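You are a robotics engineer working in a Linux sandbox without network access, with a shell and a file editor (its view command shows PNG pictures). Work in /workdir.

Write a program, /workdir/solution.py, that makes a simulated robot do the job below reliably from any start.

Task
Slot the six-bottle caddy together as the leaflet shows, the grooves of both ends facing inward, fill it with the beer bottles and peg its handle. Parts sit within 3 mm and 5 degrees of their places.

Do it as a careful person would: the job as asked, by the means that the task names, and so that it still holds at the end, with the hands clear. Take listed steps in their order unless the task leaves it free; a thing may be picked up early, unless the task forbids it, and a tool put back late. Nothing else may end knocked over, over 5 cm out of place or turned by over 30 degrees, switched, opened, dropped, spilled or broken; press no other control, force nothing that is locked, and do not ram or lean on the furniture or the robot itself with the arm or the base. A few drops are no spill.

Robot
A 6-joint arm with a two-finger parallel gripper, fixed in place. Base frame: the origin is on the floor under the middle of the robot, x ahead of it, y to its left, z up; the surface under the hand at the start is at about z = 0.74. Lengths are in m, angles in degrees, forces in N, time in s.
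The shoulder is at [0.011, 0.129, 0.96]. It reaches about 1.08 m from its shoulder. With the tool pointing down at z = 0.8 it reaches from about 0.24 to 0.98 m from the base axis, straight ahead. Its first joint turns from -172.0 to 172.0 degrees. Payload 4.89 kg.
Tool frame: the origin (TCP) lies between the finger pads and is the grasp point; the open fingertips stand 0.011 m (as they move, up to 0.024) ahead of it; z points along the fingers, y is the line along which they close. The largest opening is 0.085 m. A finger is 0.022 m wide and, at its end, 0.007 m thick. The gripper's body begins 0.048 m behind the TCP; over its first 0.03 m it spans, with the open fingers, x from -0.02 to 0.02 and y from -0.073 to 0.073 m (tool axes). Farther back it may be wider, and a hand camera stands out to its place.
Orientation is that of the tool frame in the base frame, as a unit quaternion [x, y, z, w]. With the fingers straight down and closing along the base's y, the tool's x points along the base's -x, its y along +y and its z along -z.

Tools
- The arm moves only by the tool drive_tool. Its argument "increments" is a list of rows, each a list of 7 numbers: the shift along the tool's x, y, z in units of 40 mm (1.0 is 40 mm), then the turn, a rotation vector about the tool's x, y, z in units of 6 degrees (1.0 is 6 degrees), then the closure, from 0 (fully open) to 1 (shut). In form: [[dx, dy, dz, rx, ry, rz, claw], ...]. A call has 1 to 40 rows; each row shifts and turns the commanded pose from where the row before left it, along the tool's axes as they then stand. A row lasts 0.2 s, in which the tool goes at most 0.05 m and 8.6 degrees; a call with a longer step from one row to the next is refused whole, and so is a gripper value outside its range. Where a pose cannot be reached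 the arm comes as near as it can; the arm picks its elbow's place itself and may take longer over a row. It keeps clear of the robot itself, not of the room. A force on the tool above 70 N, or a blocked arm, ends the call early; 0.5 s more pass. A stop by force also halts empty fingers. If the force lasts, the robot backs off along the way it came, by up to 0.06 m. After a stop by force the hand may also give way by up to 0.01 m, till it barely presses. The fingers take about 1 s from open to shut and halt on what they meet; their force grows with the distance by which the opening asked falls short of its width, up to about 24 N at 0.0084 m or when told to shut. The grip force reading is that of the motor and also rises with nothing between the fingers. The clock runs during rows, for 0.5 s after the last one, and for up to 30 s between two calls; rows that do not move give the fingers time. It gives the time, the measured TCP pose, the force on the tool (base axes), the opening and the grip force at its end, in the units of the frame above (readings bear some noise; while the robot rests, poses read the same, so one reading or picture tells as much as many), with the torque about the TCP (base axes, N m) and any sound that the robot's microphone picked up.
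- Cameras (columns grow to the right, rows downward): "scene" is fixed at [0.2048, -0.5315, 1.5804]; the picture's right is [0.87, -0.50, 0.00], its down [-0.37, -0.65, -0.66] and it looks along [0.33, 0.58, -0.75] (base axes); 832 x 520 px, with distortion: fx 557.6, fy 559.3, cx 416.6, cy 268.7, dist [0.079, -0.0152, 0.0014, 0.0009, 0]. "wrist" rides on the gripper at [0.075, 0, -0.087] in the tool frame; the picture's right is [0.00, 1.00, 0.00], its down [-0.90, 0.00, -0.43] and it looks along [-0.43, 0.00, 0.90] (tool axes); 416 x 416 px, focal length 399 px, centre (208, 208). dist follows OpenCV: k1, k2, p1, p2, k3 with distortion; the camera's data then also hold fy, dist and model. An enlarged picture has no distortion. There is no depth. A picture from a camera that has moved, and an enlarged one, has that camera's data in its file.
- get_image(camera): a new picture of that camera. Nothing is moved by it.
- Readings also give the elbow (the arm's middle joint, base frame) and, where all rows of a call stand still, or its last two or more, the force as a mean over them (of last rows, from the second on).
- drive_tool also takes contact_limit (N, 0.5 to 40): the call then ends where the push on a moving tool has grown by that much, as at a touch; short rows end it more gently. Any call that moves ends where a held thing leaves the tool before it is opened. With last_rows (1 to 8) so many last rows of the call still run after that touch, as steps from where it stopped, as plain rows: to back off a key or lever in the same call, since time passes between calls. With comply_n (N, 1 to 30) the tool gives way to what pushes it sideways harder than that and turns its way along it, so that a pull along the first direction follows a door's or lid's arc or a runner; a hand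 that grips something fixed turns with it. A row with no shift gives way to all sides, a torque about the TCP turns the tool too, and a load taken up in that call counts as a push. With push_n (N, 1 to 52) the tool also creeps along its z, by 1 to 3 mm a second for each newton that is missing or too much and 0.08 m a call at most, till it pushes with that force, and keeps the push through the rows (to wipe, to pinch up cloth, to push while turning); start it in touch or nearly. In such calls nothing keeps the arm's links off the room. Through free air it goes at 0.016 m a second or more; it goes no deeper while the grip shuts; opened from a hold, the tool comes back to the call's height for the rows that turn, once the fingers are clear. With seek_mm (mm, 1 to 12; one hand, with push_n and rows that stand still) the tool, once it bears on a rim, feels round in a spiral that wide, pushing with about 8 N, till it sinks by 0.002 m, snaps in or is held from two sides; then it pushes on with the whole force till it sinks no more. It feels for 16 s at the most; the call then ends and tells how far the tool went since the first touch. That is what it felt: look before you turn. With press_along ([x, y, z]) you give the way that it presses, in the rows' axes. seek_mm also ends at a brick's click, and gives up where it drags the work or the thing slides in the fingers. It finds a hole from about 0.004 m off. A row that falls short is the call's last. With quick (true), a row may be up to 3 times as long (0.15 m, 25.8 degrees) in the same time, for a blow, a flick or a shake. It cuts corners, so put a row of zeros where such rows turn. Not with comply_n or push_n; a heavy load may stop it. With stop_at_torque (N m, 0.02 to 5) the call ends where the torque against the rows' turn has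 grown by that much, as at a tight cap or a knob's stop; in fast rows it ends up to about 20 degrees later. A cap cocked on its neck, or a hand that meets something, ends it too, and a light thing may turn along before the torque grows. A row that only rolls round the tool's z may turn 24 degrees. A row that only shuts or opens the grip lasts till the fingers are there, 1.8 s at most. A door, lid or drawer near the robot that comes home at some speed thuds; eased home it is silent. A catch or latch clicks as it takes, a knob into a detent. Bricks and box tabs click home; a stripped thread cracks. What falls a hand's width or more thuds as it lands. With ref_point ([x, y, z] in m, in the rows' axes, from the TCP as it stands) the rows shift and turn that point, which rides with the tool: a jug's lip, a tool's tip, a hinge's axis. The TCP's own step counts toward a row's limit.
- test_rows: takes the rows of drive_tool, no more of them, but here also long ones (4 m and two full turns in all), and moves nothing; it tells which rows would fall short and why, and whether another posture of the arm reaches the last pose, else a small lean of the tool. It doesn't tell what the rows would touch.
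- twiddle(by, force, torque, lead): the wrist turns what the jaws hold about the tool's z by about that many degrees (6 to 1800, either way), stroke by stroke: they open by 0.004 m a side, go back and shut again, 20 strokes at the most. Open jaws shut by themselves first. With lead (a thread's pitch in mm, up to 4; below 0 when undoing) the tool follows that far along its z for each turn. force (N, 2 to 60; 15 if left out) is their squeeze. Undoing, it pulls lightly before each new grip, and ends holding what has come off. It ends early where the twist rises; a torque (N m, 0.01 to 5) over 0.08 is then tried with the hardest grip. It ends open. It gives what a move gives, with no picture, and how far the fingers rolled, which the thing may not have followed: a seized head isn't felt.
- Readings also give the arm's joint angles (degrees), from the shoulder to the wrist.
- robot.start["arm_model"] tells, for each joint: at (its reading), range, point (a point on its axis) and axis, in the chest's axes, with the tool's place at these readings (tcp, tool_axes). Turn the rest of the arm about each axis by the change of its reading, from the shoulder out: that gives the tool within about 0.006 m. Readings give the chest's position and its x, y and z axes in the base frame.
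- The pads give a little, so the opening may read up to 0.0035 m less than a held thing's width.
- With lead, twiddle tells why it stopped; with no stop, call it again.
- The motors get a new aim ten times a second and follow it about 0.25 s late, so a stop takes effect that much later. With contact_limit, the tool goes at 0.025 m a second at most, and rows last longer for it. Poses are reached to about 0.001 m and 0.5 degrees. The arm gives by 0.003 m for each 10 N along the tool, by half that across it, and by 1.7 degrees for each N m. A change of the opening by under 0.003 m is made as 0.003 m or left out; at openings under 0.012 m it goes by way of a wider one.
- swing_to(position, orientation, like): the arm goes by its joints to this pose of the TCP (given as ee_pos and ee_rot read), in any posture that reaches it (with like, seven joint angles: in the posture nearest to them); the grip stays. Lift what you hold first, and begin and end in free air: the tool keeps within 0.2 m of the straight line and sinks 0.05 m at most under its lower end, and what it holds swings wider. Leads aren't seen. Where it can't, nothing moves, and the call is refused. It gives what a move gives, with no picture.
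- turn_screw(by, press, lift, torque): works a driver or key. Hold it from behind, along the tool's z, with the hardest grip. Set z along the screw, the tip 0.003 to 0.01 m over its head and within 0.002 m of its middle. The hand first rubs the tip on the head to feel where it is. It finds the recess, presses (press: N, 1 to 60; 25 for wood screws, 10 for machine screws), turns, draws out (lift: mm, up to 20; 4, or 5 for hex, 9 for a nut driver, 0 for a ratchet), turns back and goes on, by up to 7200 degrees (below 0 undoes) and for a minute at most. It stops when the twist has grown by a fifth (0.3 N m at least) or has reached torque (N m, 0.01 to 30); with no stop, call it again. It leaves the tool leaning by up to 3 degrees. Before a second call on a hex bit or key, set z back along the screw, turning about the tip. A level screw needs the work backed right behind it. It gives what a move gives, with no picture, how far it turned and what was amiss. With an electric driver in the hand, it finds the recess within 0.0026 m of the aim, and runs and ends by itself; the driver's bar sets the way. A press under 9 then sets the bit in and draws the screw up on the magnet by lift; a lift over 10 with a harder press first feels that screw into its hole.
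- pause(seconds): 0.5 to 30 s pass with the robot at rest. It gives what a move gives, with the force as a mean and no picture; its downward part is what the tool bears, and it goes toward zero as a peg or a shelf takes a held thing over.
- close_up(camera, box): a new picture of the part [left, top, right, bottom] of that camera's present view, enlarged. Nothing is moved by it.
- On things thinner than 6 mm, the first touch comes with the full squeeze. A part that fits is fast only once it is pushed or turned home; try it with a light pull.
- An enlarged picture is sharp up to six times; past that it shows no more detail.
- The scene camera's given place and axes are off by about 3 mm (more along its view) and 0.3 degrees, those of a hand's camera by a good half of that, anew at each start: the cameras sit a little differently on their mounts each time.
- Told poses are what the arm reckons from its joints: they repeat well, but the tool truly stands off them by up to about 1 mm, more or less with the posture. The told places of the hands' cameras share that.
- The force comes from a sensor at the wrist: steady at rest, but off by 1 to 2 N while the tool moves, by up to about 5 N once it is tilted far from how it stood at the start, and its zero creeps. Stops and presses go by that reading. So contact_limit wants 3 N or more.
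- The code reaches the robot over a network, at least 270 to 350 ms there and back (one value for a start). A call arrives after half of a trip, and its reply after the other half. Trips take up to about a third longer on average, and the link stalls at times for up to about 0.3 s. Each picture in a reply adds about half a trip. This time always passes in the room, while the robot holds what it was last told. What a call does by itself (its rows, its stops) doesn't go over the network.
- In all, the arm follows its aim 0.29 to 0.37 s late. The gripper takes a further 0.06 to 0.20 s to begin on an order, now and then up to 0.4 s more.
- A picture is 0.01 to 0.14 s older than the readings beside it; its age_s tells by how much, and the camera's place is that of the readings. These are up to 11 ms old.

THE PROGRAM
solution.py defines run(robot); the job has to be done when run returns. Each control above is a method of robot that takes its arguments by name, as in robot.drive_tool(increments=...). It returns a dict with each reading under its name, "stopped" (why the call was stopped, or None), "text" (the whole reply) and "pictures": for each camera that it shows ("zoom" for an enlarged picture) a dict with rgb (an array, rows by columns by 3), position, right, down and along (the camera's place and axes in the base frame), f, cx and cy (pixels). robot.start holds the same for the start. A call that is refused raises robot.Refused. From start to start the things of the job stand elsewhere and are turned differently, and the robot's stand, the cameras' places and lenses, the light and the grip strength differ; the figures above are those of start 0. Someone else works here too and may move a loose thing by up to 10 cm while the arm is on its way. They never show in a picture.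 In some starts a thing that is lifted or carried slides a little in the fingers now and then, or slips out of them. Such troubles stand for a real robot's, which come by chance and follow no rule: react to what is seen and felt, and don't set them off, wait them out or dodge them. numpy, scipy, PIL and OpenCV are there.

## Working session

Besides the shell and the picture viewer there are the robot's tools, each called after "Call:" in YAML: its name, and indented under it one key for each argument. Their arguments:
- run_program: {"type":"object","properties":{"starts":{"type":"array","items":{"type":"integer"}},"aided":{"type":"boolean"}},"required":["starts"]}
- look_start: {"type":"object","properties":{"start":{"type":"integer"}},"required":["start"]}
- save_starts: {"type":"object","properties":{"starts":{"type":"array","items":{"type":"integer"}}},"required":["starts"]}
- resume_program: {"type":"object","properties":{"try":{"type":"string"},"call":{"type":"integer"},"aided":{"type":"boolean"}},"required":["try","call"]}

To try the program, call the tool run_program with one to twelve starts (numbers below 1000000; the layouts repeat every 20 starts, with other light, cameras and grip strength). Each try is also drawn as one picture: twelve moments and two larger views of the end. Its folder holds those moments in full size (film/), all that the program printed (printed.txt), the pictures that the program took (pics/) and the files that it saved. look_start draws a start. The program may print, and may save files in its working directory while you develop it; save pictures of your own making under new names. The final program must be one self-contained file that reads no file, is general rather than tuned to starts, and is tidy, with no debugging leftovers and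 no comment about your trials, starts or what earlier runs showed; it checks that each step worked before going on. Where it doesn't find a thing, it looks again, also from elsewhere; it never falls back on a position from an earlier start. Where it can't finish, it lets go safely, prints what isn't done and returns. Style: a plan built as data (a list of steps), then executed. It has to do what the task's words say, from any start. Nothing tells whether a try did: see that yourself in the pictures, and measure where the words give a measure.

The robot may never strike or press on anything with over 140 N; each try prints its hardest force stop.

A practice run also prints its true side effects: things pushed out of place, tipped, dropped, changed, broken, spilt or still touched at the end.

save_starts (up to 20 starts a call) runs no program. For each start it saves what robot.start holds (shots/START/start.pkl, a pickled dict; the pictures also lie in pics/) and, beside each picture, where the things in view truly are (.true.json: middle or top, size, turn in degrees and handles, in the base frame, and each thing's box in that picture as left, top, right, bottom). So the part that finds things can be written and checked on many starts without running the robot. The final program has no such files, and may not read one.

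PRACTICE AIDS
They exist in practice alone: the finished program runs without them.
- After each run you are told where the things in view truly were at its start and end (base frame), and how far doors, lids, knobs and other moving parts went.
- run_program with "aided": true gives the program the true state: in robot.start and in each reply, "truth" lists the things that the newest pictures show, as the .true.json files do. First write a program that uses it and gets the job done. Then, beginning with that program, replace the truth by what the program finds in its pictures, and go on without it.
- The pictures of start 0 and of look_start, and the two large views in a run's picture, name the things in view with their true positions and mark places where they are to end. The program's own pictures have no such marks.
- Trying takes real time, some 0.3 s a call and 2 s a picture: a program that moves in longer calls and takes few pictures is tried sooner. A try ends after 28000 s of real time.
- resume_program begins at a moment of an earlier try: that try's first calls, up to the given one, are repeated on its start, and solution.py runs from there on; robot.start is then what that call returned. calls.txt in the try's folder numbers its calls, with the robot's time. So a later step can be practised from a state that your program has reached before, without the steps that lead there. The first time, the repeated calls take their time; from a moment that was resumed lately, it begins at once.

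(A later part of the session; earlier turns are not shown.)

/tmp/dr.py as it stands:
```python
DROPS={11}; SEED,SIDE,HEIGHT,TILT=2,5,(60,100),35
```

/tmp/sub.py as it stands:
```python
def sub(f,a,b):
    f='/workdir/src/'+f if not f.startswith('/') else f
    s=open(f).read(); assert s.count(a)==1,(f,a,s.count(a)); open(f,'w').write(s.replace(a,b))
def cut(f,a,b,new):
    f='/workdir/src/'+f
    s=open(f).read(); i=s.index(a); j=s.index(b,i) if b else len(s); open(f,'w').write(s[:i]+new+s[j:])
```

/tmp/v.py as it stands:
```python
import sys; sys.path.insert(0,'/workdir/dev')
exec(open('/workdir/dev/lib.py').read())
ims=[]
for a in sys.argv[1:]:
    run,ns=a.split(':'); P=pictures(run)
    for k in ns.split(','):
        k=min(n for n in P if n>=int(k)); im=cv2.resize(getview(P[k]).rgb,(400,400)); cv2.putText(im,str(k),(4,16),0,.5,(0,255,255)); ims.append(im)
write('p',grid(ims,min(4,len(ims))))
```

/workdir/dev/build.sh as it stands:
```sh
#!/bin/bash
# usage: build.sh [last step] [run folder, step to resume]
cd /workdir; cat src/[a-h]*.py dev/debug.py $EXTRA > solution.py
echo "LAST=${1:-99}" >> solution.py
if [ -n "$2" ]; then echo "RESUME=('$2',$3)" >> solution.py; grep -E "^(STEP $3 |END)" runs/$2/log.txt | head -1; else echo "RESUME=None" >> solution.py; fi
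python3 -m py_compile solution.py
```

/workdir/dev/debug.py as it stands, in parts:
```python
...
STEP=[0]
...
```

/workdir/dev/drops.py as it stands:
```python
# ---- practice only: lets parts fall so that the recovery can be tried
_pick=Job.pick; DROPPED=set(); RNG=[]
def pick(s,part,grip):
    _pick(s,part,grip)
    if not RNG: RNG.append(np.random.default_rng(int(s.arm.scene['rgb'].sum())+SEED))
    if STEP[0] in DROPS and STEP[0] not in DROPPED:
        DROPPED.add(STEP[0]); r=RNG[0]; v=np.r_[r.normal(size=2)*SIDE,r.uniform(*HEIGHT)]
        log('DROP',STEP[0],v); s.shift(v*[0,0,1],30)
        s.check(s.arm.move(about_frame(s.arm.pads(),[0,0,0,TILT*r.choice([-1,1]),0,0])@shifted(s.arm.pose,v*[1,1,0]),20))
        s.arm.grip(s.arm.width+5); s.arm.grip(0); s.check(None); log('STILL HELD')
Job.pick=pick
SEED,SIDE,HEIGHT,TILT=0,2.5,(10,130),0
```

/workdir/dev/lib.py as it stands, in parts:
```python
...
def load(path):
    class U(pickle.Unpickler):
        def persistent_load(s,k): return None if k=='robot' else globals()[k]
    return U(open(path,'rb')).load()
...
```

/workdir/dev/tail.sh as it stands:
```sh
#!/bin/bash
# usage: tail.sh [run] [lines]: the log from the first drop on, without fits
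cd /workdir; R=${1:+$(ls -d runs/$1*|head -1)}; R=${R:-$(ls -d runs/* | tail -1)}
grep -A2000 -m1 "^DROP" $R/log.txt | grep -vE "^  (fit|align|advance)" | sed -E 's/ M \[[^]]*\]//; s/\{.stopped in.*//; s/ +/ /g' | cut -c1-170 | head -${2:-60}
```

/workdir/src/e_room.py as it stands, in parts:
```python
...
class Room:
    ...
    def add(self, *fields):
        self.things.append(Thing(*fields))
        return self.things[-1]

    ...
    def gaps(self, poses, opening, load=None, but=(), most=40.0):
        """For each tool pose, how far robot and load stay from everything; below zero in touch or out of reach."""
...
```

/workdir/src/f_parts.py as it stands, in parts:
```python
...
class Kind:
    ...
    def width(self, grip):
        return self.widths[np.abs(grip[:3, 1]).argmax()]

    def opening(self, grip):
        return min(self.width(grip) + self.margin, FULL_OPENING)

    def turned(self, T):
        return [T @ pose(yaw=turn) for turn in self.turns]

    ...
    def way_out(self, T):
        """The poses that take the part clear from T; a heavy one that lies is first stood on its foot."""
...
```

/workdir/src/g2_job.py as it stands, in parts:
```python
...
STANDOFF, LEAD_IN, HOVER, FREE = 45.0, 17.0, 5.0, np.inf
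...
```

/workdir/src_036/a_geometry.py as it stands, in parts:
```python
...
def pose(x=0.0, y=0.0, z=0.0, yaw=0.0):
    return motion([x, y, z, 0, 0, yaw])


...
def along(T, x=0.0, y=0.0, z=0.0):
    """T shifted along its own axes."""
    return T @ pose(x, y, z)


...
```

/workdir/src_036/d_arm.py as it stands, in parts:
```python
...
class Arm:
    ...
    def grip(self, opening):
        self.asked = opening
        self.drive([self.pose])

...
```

```bash
cd /workdir; dev/tail.sh | tail -n +12
```

```text
 d427 t861 r28 [550.2 286.4 874.6] F [-0.9 0.8 1.6] w18.0 
 d429 t865 r10 [550.7 300.2 831.2] F [-0.3 1.6 1.8] w18.0 {'contact_limit': 6} 
 d431 t867 r1 [550.7 300.1 831.3] F [0.1 1.9 1.7] w8.8 
 d432 t869 r4 [551.2 302.4 846.9] F [-0.6 1.4 0.4] w8.8 
 d434 t876 r27 [ 670.6 139.4 1050.2] F [-1.4 0.3 0.2] w8.8 
 d437 t881 r14 [669.6 152.2 930. ] F [-1.3 0. 0. ] w8.8 
 d440 t885 r6 [670.1 152.7 917. ] F [-1. 0.4 -0.2] w8.8 
 d441 t886 r2 [670.2 152.8 909.8] F [-1.3 0.3 0.6] w8.8 
 d442 t888 r2 [669.4 152.1 903.5] F [-0.9 0.6 0. ] w8.8 
 feel [] level 84.0 left 75.2 miss [-0.4 -0.92 75.29 -0.4 -0.48 75.16] felt [0. 0. 0. 0. 0. 0.]
 d443 t891 r11 [669.3 152.6 863.5] F [-1.1 0.2 0.2] w8.8 {'contact_limit': 4.0} 
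 d446 t894 r4 [670. 151.9 863.2] F [-1.1 -0.3 0.1] w8.8 
 d447 t896 r4 [669.8 152.6 863.6] F [-1.2 0.3 -0.3] w8.8 
 d448 t898 r4 [669.2 151.9 863.5] F [-1.1 0.1 -0.1] w8.8 
 d449 t899 r2 [669.3 151.8 854.9] F [-1.4 0. -0.1] w8.8 
 d450 t901 r2 [669.4 152. 850.1] F [-1.7 0. 0.6] w8.8 
 feel [] level 30.0 left 21.6 miss [ 0.26 -0.22 21.71 0.25 -0.09 21.53] felt [0. 0. 0. 0. 0. 0.]
 d451 t904 r12 [669.1 151.8 828.1] F [-1.4 -0.2 1.1] w8.8 {'contact_limit': 5} stopped in row 10: the force on the tool changed by as much 
 d452 t905 r1 [669.1 151.8 828.1] F [-1.4 0.1 0.4] w18.0 
 d453 t907 r6 [650.6 151.4 868.8] F [-1.3 0.2 0.3] w18.0 
 placed [-0.66 0.58 -0.07 0. 0.01 0.08] floor [700.3 118.28 760.46 0.06 -0.01 91.41]
END call 455 real 98 cpu 10
 d456 t910 r1 [650.6 151.4 868.7] F [-1.3 0.4 0.3] w18.0 
 d457 t919 r38 [ 378.6 -250.3 1148.2] F [-0.2 1.2 1. ] w18.0 
```

```bash
cd /workdir; rm -rf runs/042*; python3 - <<'EOF'
exec(open('/tmp/sub.py').read())
sub('/workdir/dev/drops.py','DROPPED.add(STEP[0]); r=','r=')
sub('/workdir/dev/drops.py','        s.arm.grip(s.arm.width+5)','        DROPPED.add(STEP[0]); s.arm.grip(s.arm.width+5)')
EOF
EXTRA="dev/drops.py /tmp/dr.py" dev/build.sh 12 035_start94 11
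```

```text
STEP 11 short divider call 404 real 795 cpu 56
```

Call:
resume_program:
  try: "035_start94"
  call: 404
  aided: true

```text
start 94: the program ran to its end; ended at 1014 s after 88 calls; force stops 0; side effects: none; picture: runs/043_start94/film.png
truly, at the start (base frame, m): caddy floor middle [0.701, 0.119, 0.749], turned -89.0 degrees; caddy end middle [0.711, 0.556, 0.854], turned -92.0 degrees; handle peg middle [0.585, -0.098, 0.766], turned 92.0 degrees; caddy end middle [0.701, -0.298, 0.854], turned 92.0 degrees; handle peg middle [0.685, -0.095, 0.766], turned 92.0 degrees; maple slat middle [0.691, 0.472, 0.765], turned -2.0 degrees; maple slat middle [0.688, 0.37, 0.765], turned -2.0 degrees; red slat middle [0.692, 0.506, 0.765], turned -2.0 degrees; red slat middle [0.689, 0.404, 0.765], turned -2.0 degrees; maple slat middle [0.687, 0.336, 0.765], turned -2.0 degrees; maple slat middle [0.69, 0.438, 0.765], turned -2.0 degrees; long divider middle [0.511, 0.443, 0.784], turned -92.0 degrees; short divider middle [0.557, 0.515, 0.781], turned -92.0 degrees; short divider middle [0.553, 0.369, 0.781], turned -92.0 degrees; small beer bottle middle [0.537, -0.16, 0.837], turned -148.0 degrees; small beer bottle middle [0.637, -0.156, 0.837], turned -123.0 degrees
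truly, at the end (base frame, m): caddy floor middle [0.701, 0.119, 0.749], turned -88.0 degrees; caddy end middle [0.698, 0.221, 0.852], turned -88.0 degrees; handle peg middle [0.585, -0.098, 0.766], turned 92.0 degrees; caddy end middle [0.704, 0.017, 0.852], turned 92.0 degrees; handle peg middle [0.685, -0.095, 0.766], turned 92.0 degrees; maple slat middle [0.767, 0.12, 0.772], turned -88.0 degrees; maple slat middle [0.767, 0.121, 0.828], turned -88.0 degrees; red slat middle [0.767, 0.12, 0.8], turned -88.0 degrees; red slat middle [0.635, 0.117, 0.8], turned -88.0 degrees; maple slat middle [0.635, 0.117, 0.828], turned -88.0 degrees; maple slat middle [0.635, 0.118, 0.772], turned -88.0 degrees; long divider middle [0.7, 0.118, 0.785], turned 92.0 degrees; short divider middle [0.701, 0.085, 0.788], turned -178.0 degrees; short divider middle [0.699, 0.152, 0.788], turned -178.0 degrees; small beer bottle middle [0.537, -0.16, 0.837], turned -148.0 degrees; small beer bottle middle [0.637, -0.156, 0.837], turned -123.0 degrees
11 416 the short divider slipped out of the fingers
11 443 no way to bring the short divider to its place
done
```

```bash
cd /workdir; dev/tail.sh "" 100 | grep -vE "^ d[0-9]+ .* w(30|8.8)(\.0)? $" | head -50
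```

```text
DROP 11 [ 5.86 1.91 77. ]
 d415 t825 r1 [549.3 341.2 913.2] F [-1.4 0.8 0. ] w14.0 
 d416 t826 r1 [549.4 341.2 913.2] F [-1.3 0.6 -0.1] w0.0 
TROUBLE 416 Missing('the short divider slipped out of the fingers')
 confirm [424, 426, 428] [553.84 370.64 813.39 -0.17 0.38 88.28] [0.49 0.6 0.55] 0.5221974946442061
 strays [430, 431] (array([667., 336., 821.]), 0.39) (array([675., 335., 821.]), 0.37) (array([650., 369., 821.]), 0.34) (array([648., 336., 821.]), 0.33)
 strays [433, 434] (array([681., 402., 821.]), 0.47) (array([684., 364., 821.]), 0.33) (array([659., 364., 821.]), 0.29) (array([652., 406., 821.]), 0.22)
 strays [436, 437] (array([530., 206., 745.]), 0.91) (array([531., 205., 745.]), 0.85) (array([530., 216., 745.]), 0.4) (array([565., 301., 801.]), 0.36)
 confirm [439, 441, 443] [528.83 207.21 745.28 70.82 -66.83 -66.83] [0.93 0.96 0.85] 0.9117647058823529
TROUBLE 443 Awkward('no way to bring the short divider to its place')
 choose [528.83 207.21 745.28] grip [4] roll 93
 d447 t905 r1 [566.3 192. 955.5] F [-0.3 1.1 0.5] w68.8 
 d448 t914 r40 [559.4 189. 975.3] F [-0.6 0.8 1. ] w68.8 
 d449 t918 r15 [560.2 188.7 804.1] F [-0.6 0.8 1.2] w68.8 
 d451 t922 r10 [558.8 187.4 758.8] F [-0.8 0.6 2. ] w68.8 {'contact_limit': 6} 
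 d453 t924 r1 [558.8 187.5 759.2] F [-1.2 0.4 1.8] w60.0 
 d454 t926 r5 [558.6 187.3 774.7] F [-0.3 0.8 0.1] w60.0 
 d455 t935 r40 [ 567.8 -157.1 956.7] F [-0.6 0.7 0.7] w60.0 
 d456 t938 r9 [ 568.3 -157.6 939.1] F [-0.9 0.8 2. ] w60.0 {'contact_limit': 4} 
 d457 t939 r1 [ 568.3 -157.6 938.7] F [-0.4 1.2 1.1] w69.3 
 d458 t942 r6 [ 567.9 -157.3 982.9] F [-0.5 1.1 0.6] w69.3 
 choose [ 588.28 -126.25 925.11] grip [1] roll -90
 d459 t944 r1 [ 568. -157.3 982.9] F [-0.5 1.1 0.7] w18.0 
 d460 t952 r40 [ 542.3 -88.5 1072.8] F [-2.1 -3.4 -4.9] w18.0 
 d461 t956 r16 [537.6 -78.7 930.2] F [-2.6 -3.8 -4.2] w18.0 {'out of reach, approached as far as the arm can': "row 15 (row 15: the arm would meet the robot's body; short
 d463 t960 r10 [ 558. -119.1 924.2] F [-2.1 -3.6 -4.5] w18.0 {'contact_limit': 6} 
 rehold 469 show [-0.04 -0.16 0.11]
 feel [] level 84.0 left 75.4 miss [ 1. 0.2 75.33 1. 0.27 75.54] felt [0. 0. 0. 0. 0. 0.]
 d478 t988 r11 [669.9 152.8 860.9] F [-1.4 0.1 -0.1] w8.8 {'contact_limit': 4.0} 
 feel [] level 30.0 left 20.8 miss [-0.08 0.13 20.72 -0.08 0.22 20.87] felt [0. 0. 0. 0. 0. 0.]
 d484 t998 r12 [669.1 151.8 826.9] F [-0.9 0.9 1.2] w8.8 {'contact_limit': 5} stopped in row 11: the force on the tool changed by as much 
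 d485 t999 r1 [669.1 151.8 826.9] F [-1.2 1.1 0.7] w18.0 
 d486 t1001 r6 [649.3 150.4 867.3] F [-0.7 0.5 -0.1] w18.0 
 placed [-0.87 1.17 -0.08 -0. 0.01 0.16] floor [701.52 117.91 759.54 0.03 -0.02 91.4 ]
END call 488 real 170 cpu 20
 d489 t1003 r1 [649.5 150.4 867.4] F [-0.9 0.5 0. ] w18.0 
 d490 t1006 r9 [630.5 150. 907.9] F [-1.1 0.1 0.2] w18.0 {'contact_limit': 10} 
 d491 t1014 r32 [ 380. -251.7 1146.7] F [-0.6 0.7 0.9] w18.0 
```

```bash
cd /workdir; grep -E "d46[0-9] " runs/043*/log.txt | cut -c1-600; grep -h "robot's body" runs/*/log.txt | wc -l; ls runs/043*/film
```

```text
   d460 t952 r40 [ 542.3  -88.5 1072.8] F [-2.1 -3.4 -4.9] M [-0.08 -0.03 -0.1 ] w18.0    
   d461 t956 r16 [537.6 -78.7 930.2] F [-2.6 -3.8 -4.2] M [-0.09 -0.04 -0.11] w18.0   {'out of reach, approached as far as the arm can': "row 15 (row 15: the arm would meet the robot's body; short by 0.007 m and 0.0 degrees)"} 
   d463 t960 r10 [ 558.  -119.1  924.2] F [-2.1 -3.6 -4.5] M [-0.08 -0.03 -0.11] w18.0 {'contact_limit': 6}   
   d465 t962 r1 [ 557.9 -119.   924.3] F [-2.4 -3.2 -4.6] M [-0.08 -0.06 -0.11] w8.8    
   d466 t964 r4 [ 558.  -119.1  939.9] F [-3.2 -3.7 -5.8] M [-0.02  0.   -0.11] w8.8    
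   d468 t971 r30 [ 672.   140.  1051.9] F [-1.2  0.3  0.5] M [ 0.01 -0.03  0.04] w8.8    
1
00_802s.png
01_827s.png
02_827s.png
03_874s.png
04_902s.png
05_902s.png
06_953s.png
07_953s.png
08_1003s.png
09_1014s.png
10_1014s.png
11_1014s.png
```

View /workdir/runs/043_start94/film.png

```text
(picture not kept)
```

```bash
cd /workdir; rm -rf runs/036* runs/035_start10* runs/035_start9[235789]; sed -i 's/TILT\*r.choice(\[-1,1\])/TILT*r.uniform(-1,1)/' dev/drops.py; echo "DROPS={9,10,13}; SEED,SIDE,HEIGHT,TILT=0,8,(60,200),20" > /tmp/dr.py; EXTRA="dev/drops.py /tmp/dr.py" dev/build.sh
```

```text
(no output)
```

Call:
run_program:
  starts: [109,110,111,112,113,114,115,116,117,118]
  aided: true

```text
start 109: the program ran to its end; ended at 692 s after 321 calls; force stops 0; side effects: none; picture: runs/044_start109/film.png
truly, at the start (base frame, m): caddy floor middle [0.738, 0.189, 0.749], turned -92.0 degrees; caddy end middle [0.782, 0.608, 0.854], turned -90.0 degrees; handle peg middle [0.639, -0.036, 0.766], turned 91.0 degrees; caddy end middle [0.753, -0.238, 0.854], turned 91.0 degrees; handle peg middle [0.739, -0.034, 0.766], turned 91.0 degrees; maple slat middle [0.764, 0.524, 0.765], turned 0.0 degrees; maple slat middle [0.764, 0.422, 0.765], turned 0.0 degrees; red slat middle [0.764, 0.558, 0.765], turned 0.0 degrees; red slat middle [0.764, 0.456, 0.765], turned 0.0 degrees; maple slat middle [0.764, 0.388, 0.765], turned 0.0 degrees; maple slat middle [0.764, 0.49, 0.765], turned 0.0 degrees; long divider middle [0.585, 0.49, 0.784], turned -90.0 degrees; short divider middle [0.629, 0.563, 0.781], turned -90.0 degrees; short divider middle [0.629, 0.417, 0.781], turned -90.0 degrees; small beer bottle middle [0.59, -0.097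, 0.837], turned -149.0 degrees; small beer bottle middle [0.69, -0.095, 0.837], turned -124.0 degrees
truly, at the end (base frame, m): caddy floor middle [0.738, 0.189, 0.749], turned -92.0 degrees; caddy end middle [0.734, 0.087, 0.852], turned 88.0 degrees; handle peg middle [0.639, -0.036, 0.766], turned 91.0 degrees; caddy end middle [0.742, 0.291, 0.852], turned -92.0 degrees; handle peg middle [0.739, -0.034, 0.766], turned 91.0 degrees; maple slat middle [0.804, 0.187, 0.772], turned 88.0 degrees; maple slat middle [0.804, 0.186, 0.828], turned 88.0 degrees; red slat middle [0.804, 0.186, 0.8], turned 88.0 degrees; red slat middle [0.673, 0.191, 0.8], turned 88.0 degrees; maple slat middle [0.672, 0.191, 0.828], turned 88.0 degrees; maple slat middle [0.673, 0.191, 0.772], turned -92.0 degrees; long divider middle [0.595, 0.493, 0.789], turned -91.0 degrees; short divider middle [0.629, 0.563, 0.781], turned -90.0 degrees; short divider middle [0.629, 0.417, 0.781], turned -90.0 degrees; small beer bottle middle [0.59, -0.097, 0.837], turned -149.0 degrees; small beer bottle middle [0.69, -0.095, 0.837], turned -124.0 degrees
9 275 the long divider slipped out of the fingers
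9 296 no way to bring the long divider to its place
9 299 no way to bring the long divider to its place
9 302 no way to bring the long divider to its place
9 305 no way to bring the long divider to its place
9 308 no way to bring the long divider to its place
9 311 no way to bring the long divider to its place
9 314 no way to bring the long divider to its place
gave up 9 no way to bring the long divider to its place

start 110: the program ran to its end; ended at 898 s after 370 calls; force stops 0; side effects: none; picture: runs/044_start110/film.png
truly, at the start (base frame, m): caddy floor middle [0.75, 0.134, 0.749], turned -98.0 degrees; caddy end middle [0.732, 0.558, 0.854], turned -90.0 degrees; handle peg middle [0.609, -0.091, 0.766], turned 89.0 degrees; caddy end middle [0.716, -0.297, 0.854], turned 89.0 degrees; handle peg middle [0.709, -0.093, 0.766], turned 89.0 degrees; maple slat middle [0.714, 0.474, 0.765], turned 0.0 degrees; maple slat middle [0.714, 0.372, 0.765], turned 0.0 degrees; red slat middle [0.714, 0.508, 0.765], turned 0.0 degrees; red slat middle [0.714, 0.406, 0.765], turned 0.0 degrees; maple slat middle [0.714, 0.338, 0.765], turned 0.0 degrees; maple slat middle [0.714, 0.44, 0.765], turned 0.0 degrees; long divider middle [0.535, 0.44, 0.784], turned -90.0 degrees; short divider middle [0.579, 0.513, 0.781], turned -90.0 degrees; short divider middle [0.579, 0.367, 0.781], turned -90.0 degrees; small beer bottle middle [0.558, -0.151, 0.837], turned -151.0 degrees; small beer bottle middle [0.658, -0.152, 0.837], turned -126.0 degrees
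truly, at the end (base frame, m): caddy floor middle [0.751, 0.134, 0.749], turned -98.0 degrees; caddy end middle [0.737, 0.033, 0.852], turned 83.0 degrees; handle peg middle [0.609, -0.091, 0.766], turned 89.0 degrees; caddy end middle [0.764, 0.236, 0.852], turned -97.0 degrees; handle peg middle [0.709, -0.093, 0.766], turned 89.0 degrees; maple slat middle [0.816, 0.126, 0.772], turned 83.0 degrees; maple slat middle [0.816, 0.126, 0.828], turned 83.0 degrees; red slat middle [0.816, 0.125, 0.8], turned 83.0 degrees; red slat middle [0.685, 0.142, 0.8], turned 83.0 degrees; maple slat middle [0.714, 0.338, 0.765], turned 0.0 degrees; maple slat middle [0.686, 0.143, 0.772], turned 82.0 degrees; long divider middle [0.535, 0.44, 0.784], turned -90.0 degrees; short divider middle [0.579, 0.513, 0.781], turned -90.0 degrees; short divider middle [0.579, 0.367, 0.781], turned -90.0 degrees; small beer bottle middle [0.558, -0.151, 0.837], turned -151.0 degrees; small beer bottle middle [0.658, -0.152, 0.837], turned -126.0 degrees
8 231 the maple slat slipped out of the fingers
8 346 no way to bring the maple slat to its place
8 349 no way to bring the maple slat to its place
8 352 no way to bring the maple slat to its place
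8 355 no way to bring the maple slat to its place
8 358 no way to bring the maple slat to its place
8 361 no way to bring the maple slat to its place
8 364 no way to bring the maple slat to its place
gave up 8 no way to bring the maple slat to its place

start 111: the program ran to its end; ended at 824 s after 373 calls; force stops 0; side effects: none; picture: runs/044_start111/film.png
truly, at the start (base frame, m): caddy floor middle [0.76, 0.034, 0.749], turned -95.0 degrees; caddy end middle [0.782, 0.458, 0.854], turned -90.0 degrees; handle peg middle [0.793, -0.413, 0.762], turned -49.0 degrees; caddy end middle [0.782, -0.386, 0.854], turned 90.0 degrees; handle peg middle [0.596, -0.447, 0.746], turned 8.0 degrees; maple slat middle [0.764, 0.374, 0.765], turned 0.0 degrees; maple slat middle [0.764, 0.272, 0.765], turned 0.0 degrees; red slat middle [0.764, 0.408, 0.765], turned 0.0 degrees; red slat middle [0.764, 0.306, 0.765], turned 0.0 degrees; maple slat middle [0.764, 0.238, 0.765], turned 0.0 degrees; maple slat middle [0.764, 0.34, 0.765], turned 0.0 degrees; long divider middle [0.585, 0.34, 0.784], turned -90.0 degrees; short divider middle [0.629, 0.413, 0.781], turned -90.0 degrees; short divider middle [0.629, 0.267, 0.781], turned -90.0 degrees; small beer bottle middle [0.622, -0.242, 0.837], turned -150.0 degrees; small beer bottle middle [0.722, -0.242, 0.837], turned -125.0 degrees
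truly, at the end (base frame, m): caddy floor middle [0.76, 0.033, 0.749], turned -95.0 degrees; caddy end middle [0.769, 0.135, 0.852], turned -95.0 degrees; handle peg middle [0.793, -0.413, 0.762], turned -49.0 degrees; caddy end middle [0.751, -0.069, 0.852], turned 85.0 degrees; handle peg middle [0.596, -0.447, 0.746], turned 8.0 degrees; maple slat middle [0.825, 0.028, 0.772], turned -95.0 degrees; maple slat middle [0.825, 0.027, 0.828], turned -95.0 degrees; red slat middle [0.826, 0.029, 0.8], turned -95.0 degrees; red slat middle [0.695, 0.039, 0.8], turned -95.0 degrees; maple slat middle [0.695, 0.038, 0.828], turned -95.0 degrees; maple slat middle [0.695, 0.038, 0.772], turned -95.0 degrees; long divider middle [0.592, 0.339, 0.764], turned -90.0 degrees; short divider middle [0.633, 0.413, 0.781], turned -90.0 degrees; short divider middle [0.634, 0.267, 0.781], turned -90.0 degrees; small beer bottle middle [0.622, -0.242, 0.837], turned -150.0 degrees; small beer bottle middle [0.722, -0.242, 0.837], turned -125.0 degrees
9 261 the long divider slipped out of the fingers
9 282 no way to bring the long divider to its place
9 316 no way to bring the long divider to its place
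9 350 no way to bring the long divider to its place
9 354 no way to bring the long divider to its place
9 358 no way to bring the long divider to its place
9 362 no way to bring the long divider to its place
9 366 no way to bring the long divider to its place
gave up 9 no way to bring the long divider to its place

start 112: the program ran to its end; ended at 645 s after 248 calls; force stops 0; side effects: none; picture: runs/044_start112/film.png
truly, at the start (base frame, m): caddy floor middle [0.7, 0.037, 0.749], turned -80.0 degrees; caddy end middle [0.732, 0.458, 0.854], turned -90.0 degrees; handle peg middle [0.628, -0.194, 0.766], turned 92.0 degrees; caddy end middle [0.744, -0.394, 0.854], turned 92.0 degrees; handle peg middle [0.728, -0.191, 0.766], turned 92.0 degrees; maple slat middle [0.714, 0.374, 0.765], turned 0.0 degrees; maple slat middle [0.714, 0.272, 0.765], turned 0.0 degrees; red slat middle [0.714, 0.408, 0.765], turned 0.0 degrees; red slat middle [0.714, 0.306, 0.765], turned 0.0 degrees; maple slat middle [0.714, 0.238, 0.765], turned 0.0 degrees; maple slat middle [0.714, 0.34, 0.765], turned 0.0 degrees; long divider middle [0.535, 0.34, 0.784], turned -90.0 degrees; short divider middle [0.579, 0.413, 0.781], turned -90.0 degrees; short divider middle [0.579, 0.267, 0.781], turned -90.0 degrees; small beer bottle middle [0.58, -0.255, 0.837], turned -148.0 degrees; small beer bottle middle [0.68, -0.252, 0.837], turned -123.0 degrees
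truly, at the end (base frame, m): caddy floor middle [0.7, 0.037, 0.749], turned -80.0 degrees; caddy end middle [0.719, -0.064, 0.852], turned 100.0 degrees; handle peg middle [0.628, -0.194, 0.766], turned 92.0 degrees; caddy end middle [0.682, 0.137, 0.852], turned -80.0 degrees; handle peg middle [0.728, -0.191, 0.766], turned 92.0 degrees; maple slat middle [0.714, 0.366, 0.763], turned -4.0 degrees; maple slat middle [0.714, 0.274, 0.765], turned 0.0 degrees; red slat middle [0.714, 0.408, 0.765], turned 0.0 degrees; red slat middle [0.714, 0.306, 0.765], turned 0.0 degrees; maple slat middle [0.714, 0.237, 0.765], turned 0.0 degrees; maple slat middle [0.714, 0.339, 0.765], turned 0.0 degrees; long divider middle [0.535, 0.34, 0.784], turned -90.0 degrees; short divider middle [0.579, 0.413, 0.781], turned -90.0 degrees; short divider middle [0.579, 0.267, 0.781], turned -90.0 degrees; small beer bottle middle [0.58, -0.255, 0.837], turned -148.0 degrees; small beer bottle middle [0.68, -0.252, 0.837], turned -123.0 degrees
3 104 the maple slat slipped out of the fingers
3 125 the maple slat slipped out of the fingers
3 146 the maple slat slipped out of the fingers
3 167 no way to bring the maple slat to its place
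3 176 the fingers missed the maple slat
3 204 no way to bring the maple slat to its place
3 213 the fingers missed the maple slat
3 241 no way to bring the maple slat to its place
gave up 3 no way to bring the maple slat to its place

start 113: the program ran to its end; ended at 1174 s after 523 calls; force stops 0; side effects: none; picture: runs/044_start113/film.png
truly, at the start (base frame, m): caddy floor middle [0.591, 0.142, 0.749], turned -4.0 degrees; caddy end middle [0.657, 0.549, 0.854], turned -100.0 degrees; handle peg middle [0.37, -0.1, 0.746], turned -97.0 degrees; caddy end middle [0.632, -0.286, 0.854], turned 90.0 degrees; handle peg middle [0.622, -0.082, 0.766], turned 90.0 degrees; maple slat middle [0.625, 0.469, 0.765], turned -10.0 degrees; maple slat middle [0.608, 0.369, 0.765], turned -10.0 degrees; red slat middle [0.631, 0.503, 0.765], turned -10.0 degrees; red slat middle [0.614, 0.402, 0.765], turned -10.0 degrees; maple slat middle [0.602, 0.335, 0.765], turned -10.0 degrees; maple slat middle [0.619, 0.436, 0.765], turned -10.0 degrees; long divider middle [0.443, 0.466, 0.784], turned -100.0 degrees; short divider middle [0.499, 0.53, 0.781], turned -100.0 degrees; short divider middle [0.474, 0.386, 0.781], turned -100.0 degrees; small beer bottle middle [0.472, -0.142, 0.837], turned -150.0 degrees; small beer bottle middle [0.572, -0.142, 0.837], turned -125.0 degrees
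truly, at the end (base frame, m): caddy floor middle [0.591, 0.143, 0.749], turned -5.0 degrees; caddy end middle [0.693, 0.135, 0.852], turned 175.0 degrees; handle peg middle [0.37, -0.1, 0.746], turned -97.0 degrees; caddy end middle [0.489, 0.151, 0.852], turned -4.0 degrees; handle peg middle [0.622, -0.082, 0.766], turned 90.0 degrees; maple slat middle [0.586, 0.077, 0.772], turned -4.0 degrees; maple slat middle [0.586, 0.077, 0.828], turned -4.0 degrees; red slat middle [0.587, 0.077, 0.8], turned -5.0 degrees; red slat middle [0.596, 0.208, 0.8], turned -4.0 degrees; maple slat middle [0.596, 0.209, 0.828], turned -4.0 degrees; maple slat middle [0.597, 0.209, 0.772], turned -4.0 degrees; long divider middle [0.59, 0.143, 0.785], turned 176.0 degrees; short divider middle [0.557, 0.145, 0.788], turned -94.0 degrees; short divider middle [0.624, 0.14, 0.788], turned -94.0 degrees; small beer bottle middle [0.472, -0.142, 0.837], turned -150.0 degrees; small beer bottle middle [0.572, -0.142, 0.837], turned -125.0 degrees
9 270 the long divider slipped out of the fingers
10 338 the short divider slipped out of the fingers
13 469 the bottle slipped out of the fingers
13 499 no way to bring the bottle to its place
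13 502 no way to bring the bottle to its place
13 505 no way to bring the bottle to its place
13 508 no way to bring the bottle to its place
13 511 no way to bring the bottle to its place
13 514 no way to bring the bottle to its place
13 517 no way to bring the bottle to its place
gave up 13 no way to bring the bottle to its place

start 114: the program ran to its end; ended at 1537 s after 615 calls; force stops 0; side effects: none; picture: runs/044_start114/film.png
truly, at the start (base frame, m): caddy floor middle [0.701, 0.119, 0.749], turned -89.0 degrees; caddy end middle [0.711, 0.556, 0.854], turned -92.0 degrees; handle peg middle [0.585, -0.098, 0.766], turned 92.0 degrees; caddy end middle [0.701, -0.298, 0.854], turned 92.0 degrees; handle peg middle [0.685, -0.095, 0.766], turned 92.0 degrees; maple slat middle [0.691, 0.472, 0.765], turned -2.0 degrees; maple slat middle [0.688, 0.37, 0.765], turned -2.0 degrees; red slat middle [0.692, 0.506, 0.765], turned -2.0 degrees; red slat middle [0.689, 0.404, 0.765], turned -2.0 degrees; maple slat middle [0.687, 0.336, 0.765], turned -2.0 degrees; maple slat middle [0.69, 0.438, 0.765], turned -2.0 degrees; long divider middle [0.511, 0.443, 0.784], turned -92.0 degrees; short divider middle [0.557, 0.515, 0.781], turned -92.0 degrees; short divider middle [0.553, 0.369, 0.781], turned -92.0 degrees; small beer bottle middle [0.537, -0.16, 0.837], turned -148.0 degrees; small beer bottle middle [0.637, -0.156, 0.837], turned -123.0 degrees
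truly, at the end (base frame, m): caddy floor middle [0.7, 0.12, 0.749], turned -88.0 degrees; caddy end middle [0.697, 0.223, 0.852], turned -88.0 degrees; handle peg middle [0.585, -0.098, 0.766], turned 92.0 degrees; caddy end middle [0.703, 0.018, 0.852], turned 92.0 degrees; handle peg middle [0.685, -0.095, 0.766], turned 92.0 degrees; maple slat middle [0.766, 0.122, 0.772], turned -88.0 degrees; maple slat middle [0.766, 0.122, 0.828], turned -88.0 degrees; red slat middle [0.766, 0.122, 0.8], turned -88.0 degrees; red slat middle [0.634, 0.117, 0.8], turned -88.0 degrees; maple slat middle [0.634, 0.118, 0.828], turned -88.0 degrees; maple slat middle [0.634, 0.117, 0.772], turned -88.0 degrees; long divider middle [0.7, 0.12, 0.785], turned -88.0 degrees; short divider middle [0.567, 0.612, 0.784], turned -101.0 degrees; short divider middle [0.701, 0.086, 0.788], turned -178.0 degrees; small beer bottle middle [0.537, -0.16, 0.837], turned -148.0 degrees; small beer bottle middle [0.637, -0.156, 0.837], turned -123.0 degrees
9 277 the long divider slipped out of the fingers
9 298 no way to bring the long divider to its place
10 387 the short divider slipped out of the fingers
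11 445 the fingers missed the short divider
11 591 no way to bring the short divider to its place
11 594 no way to bring the short divider to its place
11 597 no way to bring the short divider to its place
11 600 no way to bring the short divider to its place
11 603 no way to bring the short divider to its place
11 606 no way to bring the short divider to its place
11 609 no way to bring the short divider to its place
gave up 11 no way to bring the short divider to its place

start 115: the program ran to its end; ended at 1208 s after 490 calls; force stops 0; side effects: caddy spine on the floor; picture: runs/044_start115/film.png
truly, at the start (base frame, m): caddy floor middle [0.773, 0.065, 0.749], turned 174.0 degrees; caddy end middle [0.806, 0.494, 0.854], turned -104.0 degrees; handle peg middle [0.644, -0.144, 0.766], turned 90.0 degrees; caddy end middle [0.755, -0.348, 0.854], turned 90.0 degrees; handle peg middle [0.744, -0.144, 0.766], turned 90.0 degrees; maple slat middle [0.769, 0.417, 0.765], turned -14.0 degrees; maple slat middle [0.744, 0.318, 0.765], turned -14.0 degrees; red slat middle [0.777, 0.45, 0.765], turned -14.0 degrees; red slat middle [0.752, 0.351, 0.765], turned -14.0 degrees; maple slat middle [0.736, 0.285, 0.765], turned -14.0 degrees; maple slat middle [0.76, 0.384, 0.765], turned -14.0 degrees; long divider middle [0.587, 0.427, 0.784], turned -104.0 degrees; short divider middle [0.647, 0.487, 0.781], turned -104.0 degrees; short divider middle [0.612, 0.345, 0.781], turned -104.0 degrees; small beer bottle middle [0.595, -0.204, 0.837], turned -150.0 degrees; small beer bottle middle [0.695, -0.204, 0.837], turned -125.0 degrees
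truly, at the end (base frame, m): caddy floor middle [0.773, 0.065, 0.749], turned 174.0 degrees; caddy end middle [0.671, 0.076, 0.852], turned -6.0 degrees; handle peg middle [0.644, -0.144, 0.766], turned 90.0 degrees; caddy end middle [0.875, 0.055, 0.852], turned 174.0 degrees; handle peg middle [0.744, -0.144, 0.766], turned 90.0 degrees; maple slat middle [0.767, 0.0, 0.772], turned -6.0 degrees; maple slat middle [0.767, 0.0, 0.828], turned -6.0 degrees; red slat middle [0.766, 0.0, 0.8], turned -6.0 degrees; red slat middle [0.779, 0.13, 0.8], turned -6.0 degrees; maple slat middle [0.78, 0.131, 0.828], turned -6.0 degrees; maple slat middle [0.78, 0.13, 0.772], turned -6.0 degrees; long divider middle [0.742, 0.008, 0.004], turned 102.0 degrees; short divider middle [0.647, 0.487, 0.781], turned -104.0 degrees; short divider middle [0.612, 0.345, 0.781], turned -104.0 degrees; small beer bottle middle [0.595, -0.204, 0.837], turned -150.0 degrees; small beer bottle middle [0.695, -0.204, 0.837], turned -125.0 degrees
9 313 the long divider slipped out of the fingers
gave up 9 the long divider was not found again

start 116: the program ran to its end; ended at 1005 s after 383 calls; force stops 0; side effects: none; picture: runs/044_start116/film.png
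truly, at the start (base frame, m): caddy floor middle [0.71, 0.184, 0.749], turned -93.0 degrees; caddy end middle [0.736, 0.605, 0.854], turned -96.0 degrees; handle peg middle [0.607, -0.042, 0.766], turned 91.0 degrees; caddy end middle [0.722, -0.244, 0.854], turned 91.0 degrees; handle peg middle [0.707, -0.04, 0.766], turned 91.0 degrees; maple slat middle [0.709, 0.523, 0.765], turned -6.0 degrees; maple slat middle [0.699, 0.421, 0.765], turned -6.0 degrees; red slat middle [0.713, 0.557, 0.765], turned -6.0 degrees; red slat middle [0.702, 0.455, 0.765], turned -6.0 degrees; maple slat middle [0.695, 0.388, 0.765], turned -6.0 degrees; maple slat middle [0.706, 0.489, 0.765], turned -6.0 degrees; long divider middle [0.528, 0.508, 0.784], turned -96.0 degrees; short divider middle [0.579, 0.576, 0.781], turned -96.0 degrees; short divider middle [0.564, 0.431, 0.781], turned -96.0 degrees; small beer bottle middle [0.559, -0.104, 0.837], turned -149.0 degrees; small beer bottle middle [0.658, -0.101, 0.837], turned -124.0 degrees
truly, at the end (base frame, m): caddy floor middle [0.71, 0.184, 0.749], turned -93.0 degrees; caddy end middle [0.705, 0.081, 0.852], turned 87.0 degrees; handle peg middle [0.607, -0.042, 0.766], turned 91.0 degrees; caddy end middle [0.716, 0.286, 0.852], turned -93.0 degrees; handle peg middle [0.707, -0.04, 0.766], turned 91.0 degrees; maple slat middle [0.776, 0.18, 0.772], turned 87.0 degrees; maple slat middle [0.776, 0.18, 0.828], turned 87.0 degrees; red slat middle [0.776, 0.18, 0.8], turned 87.0 degrees; red slat middle [0.645, 0.187, 0.8], turned 87.0 degrees; maple slat middle [0.645, 0.187, 0.828], turned 87.0 degrees; maple slat middle [0.645, 0.188, 0.772], turned 87.0 degrees; long divider middle [0.546, 0.5, 0.783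], turned -97.0 degrees; short divider middle [0.584, 0.576, 0.781], turned -96.0 degrees; short divider middle [0.568, 0.43, 0.781], turned -96.0 degrees; small beer bottle middle [0.559, -0.104, 0.837], turned -149.0 degrees; small beer bottle middle [0.658, -0.101, 0.837], turned -124.0 degrees
9 260 the long divider slipped out of the fingers
gave up 9 the long divider was not found again

start 117: the program ran to its end; ended at 2205 s after 1098 calls; force stops 0; side effects: none; picture: runs/044_start117/film.png
truly, at the start (base frame, m): caddy floor middle [0.644, 0.192, 0.749], turned -86.0 degrees; caddy end middle [0.666, 0.614, 0.854], turned -88.0 degrees; handle peg middle [0.74, -0.15, 0.762], turned 88.0 degrees; caddy end middle [0.632, -0.236, 0.854], turned 90.0 degrees; handle peg middle [0.622, -0.032, 0.766], turned 90.0 degrees; maple slat middle [0.651, 0.529, 0.765], turned 2.0 degrees; maple slat middle [0.654, 0.427, 0.765], turned 2.0 degrees; red slat middle [0.65, 0.563, 0.765], turned 2.0 degrees; red slat middle [0.653, 0.461, 0.765], turned 2.0 degrees; maple slat middle [0.655, 0.393, 0.765], turned 2.0 degrees; maple slat middle [0.652, 0.495, 0.765], turned 2.0 degrees; long divider middle [0.473, 0.489, 0.784], turned -88.0 degrees; short divider middle [0.515, 0.564, 0.781], turned -88.0 degrees; short divider middle [0.52, 0.418, 0.781], turned -88.0 degrees; small beer bottle middle [0.472, -0.092, 0.837], turned -150.0 degrees; small beer bottle middle [0.572, -0.092, 0.837], turned -125.0 degrees
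truly, at the end (base frame, m): caddy floor middle [0.644, 0.193, 0.749], turned -86.0 degrees; caddy end middle [0.637, 0.295, 0.852], turned -86.0 degrees; handle peg middle [0.651, 0.075, 0.952], turned 130.0 degrees; caddy end middle [0.651, 0.09, 0.852], turned 94.0 degrees; handle peg middle [0.637, 0.309, 0.952], turned 110.0 degrees; maple slat middle [0.71, 0.198, 0.828], turned 94.0 degrees; red slat middle [0.579, 0.189, 0.8], turned 94.0 degrees; maple slat middle [0.578, 0.189, 0.828], turned 94.0 degrees; maple slat middle [0.579, 0.189, 0.772], turned 94.0 degrees; long divider middle [0.644, 0.192, 0.785], turned 94.0 degrees; short divider middle [0.647, 0.159, 0.788], turned -176.0 degrees; short divider middle [0.642, 0.226, 0.788], turned -176.0 degrees; small beer bottle middle [0.615, 0.124, 0.841], turned -176.0 degrees; small beer bottle middle [0.611, 0.19, 0.841], turned -91.0 degrees; small beer bottle middle [0.606, 0.256, 0.841], turned -15.0 degrees; small beer bottle middle [0.683, 0.128, 0.841], turned 19.0 degrees
9 289 the long divider slipped out of the fingers
9 310 no way to bring the long divider to its place
10 391 the short divider slipped out of the fingers
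10 409 the fingers missed the short divider
10 436 no way to bring the short divider to its place
13 569 the bottle slipped out of the fingers
20 945 the peg does not go in
21 1047 the peg is not where it was
done

start 118: the program ran to its end; ended at 1312 s after 583 calls; force stops 0; side effects: none; picture: runs/044_start118/film.png
truly, at the start (base frame, m): caddy floor middle [0.7, 0.078, 0.749], turned -173.0 degrees; caddy end middle [0.751, 0.509, 0.854], turned -91.0 degrees; handle peg middle [0.598, -0.154, 0.766], turned 97.0 degrees; caddy end middle [0.733, -0.342, 0.854], turned 97.0 degrees; handle peg middle [0.697, -0.141, 0.766], turned 97.0 degrees; maple slat middle [0.731, 0.426, 0.765], turned -1.0 degrees; maple slat middle [0.729, 0.324, 0.765], turned -1.0 degrees; red slat middle [0.732, 0.46, 0.765], turned -1.0 degrees; red slat middle [0.73, 0.358, 0.765], turned -1.0 degrees; maple slat middle [0.728, 0.29, 0.765], turned -1.0 degrees; maple slat middle [0.731, 0.392, 0.765], turned -1.0 degrees; long divider middle [0.552, 0.396, 0.784], turned -91.0 degrees; short divider middle [0.597, 0.468, 0.781], turned -91.0 degrees; short divider middle [0.594, 0.322, 0.781], turned -91.0 degrees; small beer bottle middle [0.556, -0.22, 0.837], turned -143.0 degrees; small beer bottle middle [0.655, -0.207, 0.837], turned -118.0 degrees
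truly, at the end (base frame, m): caddy floor middle [0.7, 0.078, 0.749], turned -173.0 degrees; caddy end middle [0.802, 0.09, 0.852], turned -173.0 degrees; handle peg middle [0.598, -0.154, 0.766], turned 97.0 degrees; caddy end middle [0.599, 0.065, 0.852], turned 7.0 degrees; handle peg middle [0.697, -0.141, 0.766], turned 97.0 degrees; maple slat middle [0.709, 0.012, 0.772], turned 7.0 degrees; maple slat middle [0.708, 0.012, 0.828], turned 7.0 degrees; red slat middle [0.709, 0.012, 0.8], turned 7.0 degrees; red slat middle [0.693, 0.143, 0.8], turned 7.0 degrees; maple slat middle [0.693, 0.143, 0.828], turned 7.0 degrees; maple slat middle [0.693, 0.143, 0.772], turned 7.0 degrees; long divider middle [0.7, 0.078, 0.785], turned -173.0 degrees; short divider middle [0.667, 0.074, 0.788], turned -83.0 degrees; short divider middle [0.734, 0.082, 0.788], turned 97.0 degrees; small beer bottle middle [0.556, -0.22, 0.837], turned -143.0 degrees; small beer bottle middle [0.655, -0.207, 0.837], turned -118.0 degrees
9 305 the long divider slipped out of the fingers
10 368 the short divider slipped out of the fingers
13 535 the bottle slipped out of the fingers
13 559 no way to bring the bottle to its place
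13 562 no way to bring the bottle to its place
13 565 no way to bring the bottle to its place
13 568 no way to bring the bottle to its place
13 571 no way to bring the bottle to its place
13 574 no way to bring the bottle to its place
13 577 no way to bring the bottle to its place
gave up 13 no way to bring the bottle to its place
```

```bash
cd /workdir; grep -h -B1 "left the tool" runs/044*/log.txt runs/034*/log.txt runs/035*/log.txt | sed -E 's/ F \[.*w([0-9.]+)/ w\1/; s/: the held.*//' | cut -c1-100 | grep -v '^--' | paste - - | head -20; grep -A14 "TROUBLE 231" runs/044_start110/log.txt | grep -v "  fit" | cut -c1-160; grep -E "confirm|strays" runs/044_start110/log.txt | cut -c1-150 | sed -n '2,40p' | awk 'NR<6 || NR>22'
```

```text
   d229 t501 r4 [685.4 336.6 803.3] w6.0    	   d231 t505 r31 [ 684.5  335.  1045.4] w0.0  stopped in row 13
   d102 t249 r4 [684.4 374.2 803.6] w6.0    	   d104 t252 r37 [ 684.   374.3 1024.8] w0.0  stopped in row 12
   d123 t301 r4 [684.  373.8 804.3] w6.0    	   d125 t303 r38 [684.4 373.9 841.4] w0.0  stopped in row 5
   d144 t354 r4 [684.8 373.2 805.8] w6.0    	   d146 t357 r37 [ 685.4  372.6 1038.3] w0.0  stopped in row 12
   d251 t510 r5 [734.2 422.1 803.5] w5.9    	   d253 t514 r26 [ 733.8  421.8 1036.6] w0.0  stopped in row 12
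   d323 t649 r5 [584.1 504.7 833.3] w8.8    	   d325 t653 r29 [ 619.7  469.2 1075.9] w0.0  stopped in row 15
   d225 t452 r5 [658.8 370.9 803.6] w6.0    	   d227 t456 r32 [ 659.7  370.6 1010. ] w0.0  stopped in row 11
   d412 t820 r5 [552.  340.  836.3] w8.8    	   d414 t824 r27 [ 580.   306.9 1079.1] w0.0  stopped in row 15
TROUBLE 231 Missing('the maple slat slipped out of the fingers')
   d234 t507 r1 [ 684.6  335.2 1045.2] F [-0.2  0.3 -0.9] M [-0.02 -0.   -0.03] w29.9    
   d235 t510 r11 [ 597.2  438.5 1168.8] F [-0.9 -0.6 -0.7] M [-0.02 -0.   -0.02] w29.9    
   d238 t520 r20 [ 700.2  310.1 1030.6] F [-0.5  0.  -0.7] M [-0.01  0.01 -0.02] w29.9    
   d240 t526 r24 [ 699.3  363.1 1029.2] F [-0.6 -0.4 -0.5] M [-0.01 -0.   -0.03] w29.9    
   d242 t534 r34 [ 730.1  310.3 1029.5] F [-0.7  0.3 -0.1] M [-0.02 -0.   -0.02] w29.9    
  confirm [239, 241, 243] [713.79 337.82 780.4    2.86   0.15  -0.13] [0.83 0.66 0.82] 0.6063667569823307
   d244 t544 r26 [ 642.4  334.8 1130.4] F [-0.6  0.2  0. ] M [ 0.01 -0.   -0.03] w29.9    
  strays [245, 246] (array([710., 375., 763.]), 0.39) (array([710., 403., 763.]), 0.39) (array([712., 470., 763.]), 0.38) (array([712., 442., 763.]), 
  strays [248, 249] (array([709., 403., 763.]), 0.45) (array([709., 375., 763.]), 0.45) (array([702., 402., 788.]), 0.4) (array([711., 476., 763.]), 0
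  strays [251, 252] (array([712., 472., 763.]), 0.49) (array([713., 441., 763.]), 0.4) (array([708., 410., 763.]), 0.37) (array([712., 438., 763.]), 0
  confirm [254, 256, 258] [712.84 441.64 762.72  90.    -0.1   -0.1 ] [0.84 0.35 0.87] 0.22934549120333741
  confirm [254, 256, 258] [714.62 443.02 755.29 101.92   0.04  -0.15] [0.82 0.91 0.9 ] 0.16338095499033278
  confirm [308, 310, 312] [709.79 403.38 755.02   0.14 138.65 114.7 ] [0.88 0.81 0.89] 0.12233182662589984
  strays [315, 316] (array([527., 417., 782.]), 0.5) (array([658., 192., 788.]), 0.4) (array([673., 175., 788.]), 0.38)
  confirm [318, 320, 322] [528.37 420.86 782.02  69.24 -69.35 -69.35] [0.56 0.48 0.56] 0.05060105970719966
  confirm [318, 320, 322] [527.86 422.15 787.92  57.63 -70.2  -66.38] [0.57 0.53 0.38] 0.10827328667447374
  strays [324, 325] (array([681., 138., 788.]), 0.75) (array([682., 149., 788.]), 0.6) (array([684., 168., 788.]), 0.14)
  confirm [327, 329, 331] [679.97 133.82 788.13   0.     0.    82.55] [0.56 0.58 0.95] 0.2099345394156196
  confirm [327, 329, 331] [684.57 136.37 788.93 -11.37  -0.7   80.68] [0.69 0.   0.69] 0.40018486231565475
  confirm [333, 335, 337] [681.45 144.97 788.1    0.     0.    82.57] [0.6  0.63 0.96] 0.0
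  confirm [333, 335, 337] [687.11 147.6  783.17  -7.05  -3.92  82.3 ] [0.96 0.25 0.69] 0.3880999907851219
  strays [339, 340] (array([816.,  99., 807.]), 0.6) (array([705., 166., 763.]), 0.57) (array([707., 165., 763.]), 0.56) (array([704., 146., 763.]), 0
  confirm [342, 344, 346] [813.12 102.72 807.13   0.     0.    81.07] [0.42 0.7  0.51] 0.5670758423381554
  confirm [342, 344, 346] [818.56 103.72 809.38  -2.84   4.35  83.15] [0.5  0.5  0.85] 0.6666666666666666
```

```bash
cd /workdir; cat > /tmp/aw.py <<'EOF'
import sys; sys.path.insert(0,'/workdir/dev')
exec(open('/workdir/dev/lib.py').read())
def log(*a): pass
def case(a):
    run,n=a.split(':'); R=glob.glob(f'/workdir/runs/{run}*')[0]; job,step=load(f'{R}/trouble{n}.pkl')
    return job,step,[t for t in job.room.things if t.kind and t.base is None][0]
if __name__=='__main__':
  for a in sys.argv[1:]:
    job,step,part=case(a); kind=part.kind; print(a,kind.name,part.pose[:3,3],'z axis',part.pose[:3,2],'in tray',(inverse(part.home[0].pose)@part.pose)[:3,3])
    for nm,gs in (('grip',kind.grips),('side',kind.side_holds)):
      out=[]
      for g in gs:
        best=(-1000,)
        for T in kind.turned(part.pose):
            tool=T@g
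            g1=job.room.gaps([along(tool,z=-s*STANDOFF) for s in (0,.5,1)],kind.opening(g),but=[part],most=8).min()
            g2=job.room.gaps([W@g for W in kind.way_out(T)],kind.width(g),but=[part],most=8).min()
            best=max(best,(round(min(g1,g2),1),round(g1,1),round(g2,1)))
        out.append(tuple(map(float,best[1:])))
      print(' ',nm,out)
EOF
python3 /tmp/aw.py 044_start109:296 044_start111:282 044_start111:316 044_start111:350 044_start112:167 044_start112:204 044_start113:499 044_start118:559 044_start114:591; python3 /tmp/v.py 044_start109:294 044_start111:280,314 044_start112:165,174 044_start113:497 044_start118:557 044_start116:268 044_start114:440,443,589 044_start115:315
```

```text
044_start109:296 long divider [605.16 490.64 820.46] z axis [ 0.14 -0.03  0.99] in tray [-116.97    0.72   59.93]
  grip [(-3.0, 2.0), (-3.0, 2.0), (-3.0, 2.0), (-3.0, 2.0), (-2.0, 2.0)]
  side [(-69.0, -65.0), (-69.0, -65.0), (-70.0, -66.0), (-70.0, -66.0), (-69.0, -65.0), (-69.0, -65.0)]
044_start111:282 long divider [625.13 338.8  764.33] z axis [1. 0. 0.] in tray [-99.84  -2.3    4.1 ]
  grip [(-1000.0, -1000.0), (-1000.0, -1000.0), (-1000.0, -1000.0), (-1000.0, -46.0), (-1000.0, -46.0)]
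  side [(-1.0, -2.0), (-1.0, -2.0), (-1.0, -3.0), (-1.0, -3.0), (-1.0, -3.0), (-1.0, -3.0)]
044_start111:316 long divider [626.34 338.86 764.36] z axis [ 1. -0.  0.] in tray [-99.08  -2.9    4.13]
  grip [(-1000.0, -1000.0), (-1000.0, -1000.0), (-1000.0, -1000.0), (-1000.0, -47.0), (-1000.0, -46.0)]
  side [(0.0, -3.0), (-1.0, -3.0), (-1.0, -4.0), (-1.0, -4.0), (-1.0, -4.0), (0.0, -4.0)]
044_start111:350 long divider [626.25 339.07 764.14] z axis [ 1. -0.  0.] in tray [-98.83   0.11   3.91]
  grip [(-1000.0, -1000.0), (-1000.0, -1000.0), (-1000.0, -1000.0), (-1000.0, -47.0), (-1000.0, -47.0)]
  side [(0.0, -4.0), (0.0, -4.0), (-1.0, -4.0), (-1.0, -4.0), (-1.0, -4.0), (0.0, -4.0)]
044_start112:167 maple slat [716.05 269.37 782.22] z axis [-0.01  1.    0.  ] in tray [ 43.36 -70.99  21.52]
  grip [(-1000.0, -1000.0), (-1000.0, -1000.0), (-1000.0, -1000.0), (-1000.0, -1000.0), (-1000.0, -1000.0)]
  side [(-1000.0, -1000.0), (2.0, 5.0), (-1000.0, -1000.0), (2.0, 5.0), (-1000.0, -1000.0), (2.0, 5.0)]
044_start112:204 maple slat [715.83 269.35 782.28] z axis [-0.  1.  0.] in tray [ 43.31 -70.89  21.59]
  grip [(-1000.0, -1000.0), (-1000.0, -1000.0), (-1000.0, -1000.0), (-1000.0, -1000.0), (-1000.0, -1000.0)]
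  side [(-1000.0, -1000.0), (2.0, 5.0), (-1000.0, -1000.0), (2.0, 5.0), (-1000.0, -1000.0), (2.0, 5.0)]
044_start113:499 bottle [653.51 105.17 926.41] z axis [0. 0. 1.] in tray [ 82.1  263.09 166.03]
  grip [(8.0, 0.0), (8.0, 0.0), (8.0, 0.0), (8.0, 0.0), (8.0, 0.0), (8.0, 0.0), (8.0, 0.0), (3.0, 0.0), (3.0, 0.0)]
  side []
044_start118:559 bottle [769.68  52.41 926.38] z axis [0. 0. 1.] in tray [147.03 261.09 165.91]
  grip [(8.0, 0.0), (7.0, 0.0), (7.0, -1.0), (8.0, 0.0), (8.0, 0.0), (8.0, -1.0), (8.0, -1.0), (2.0, 0.0), (8.0, -1.0)]
  side []
044_start114:591 short divider [637.55 123.19 820.97] z axis [0. 0. 1.] in tray [  -2.65 -315.07   60.06]
  grip [(-1.0, -1.0), (0.0, -1.0)]
  side [(-62.0, -74.0), (-62.0, -74.0), (-62.0, -74.0), (-62.0, -74.0), (-62.0, -74.0), (-62.0, -74.0)]
```

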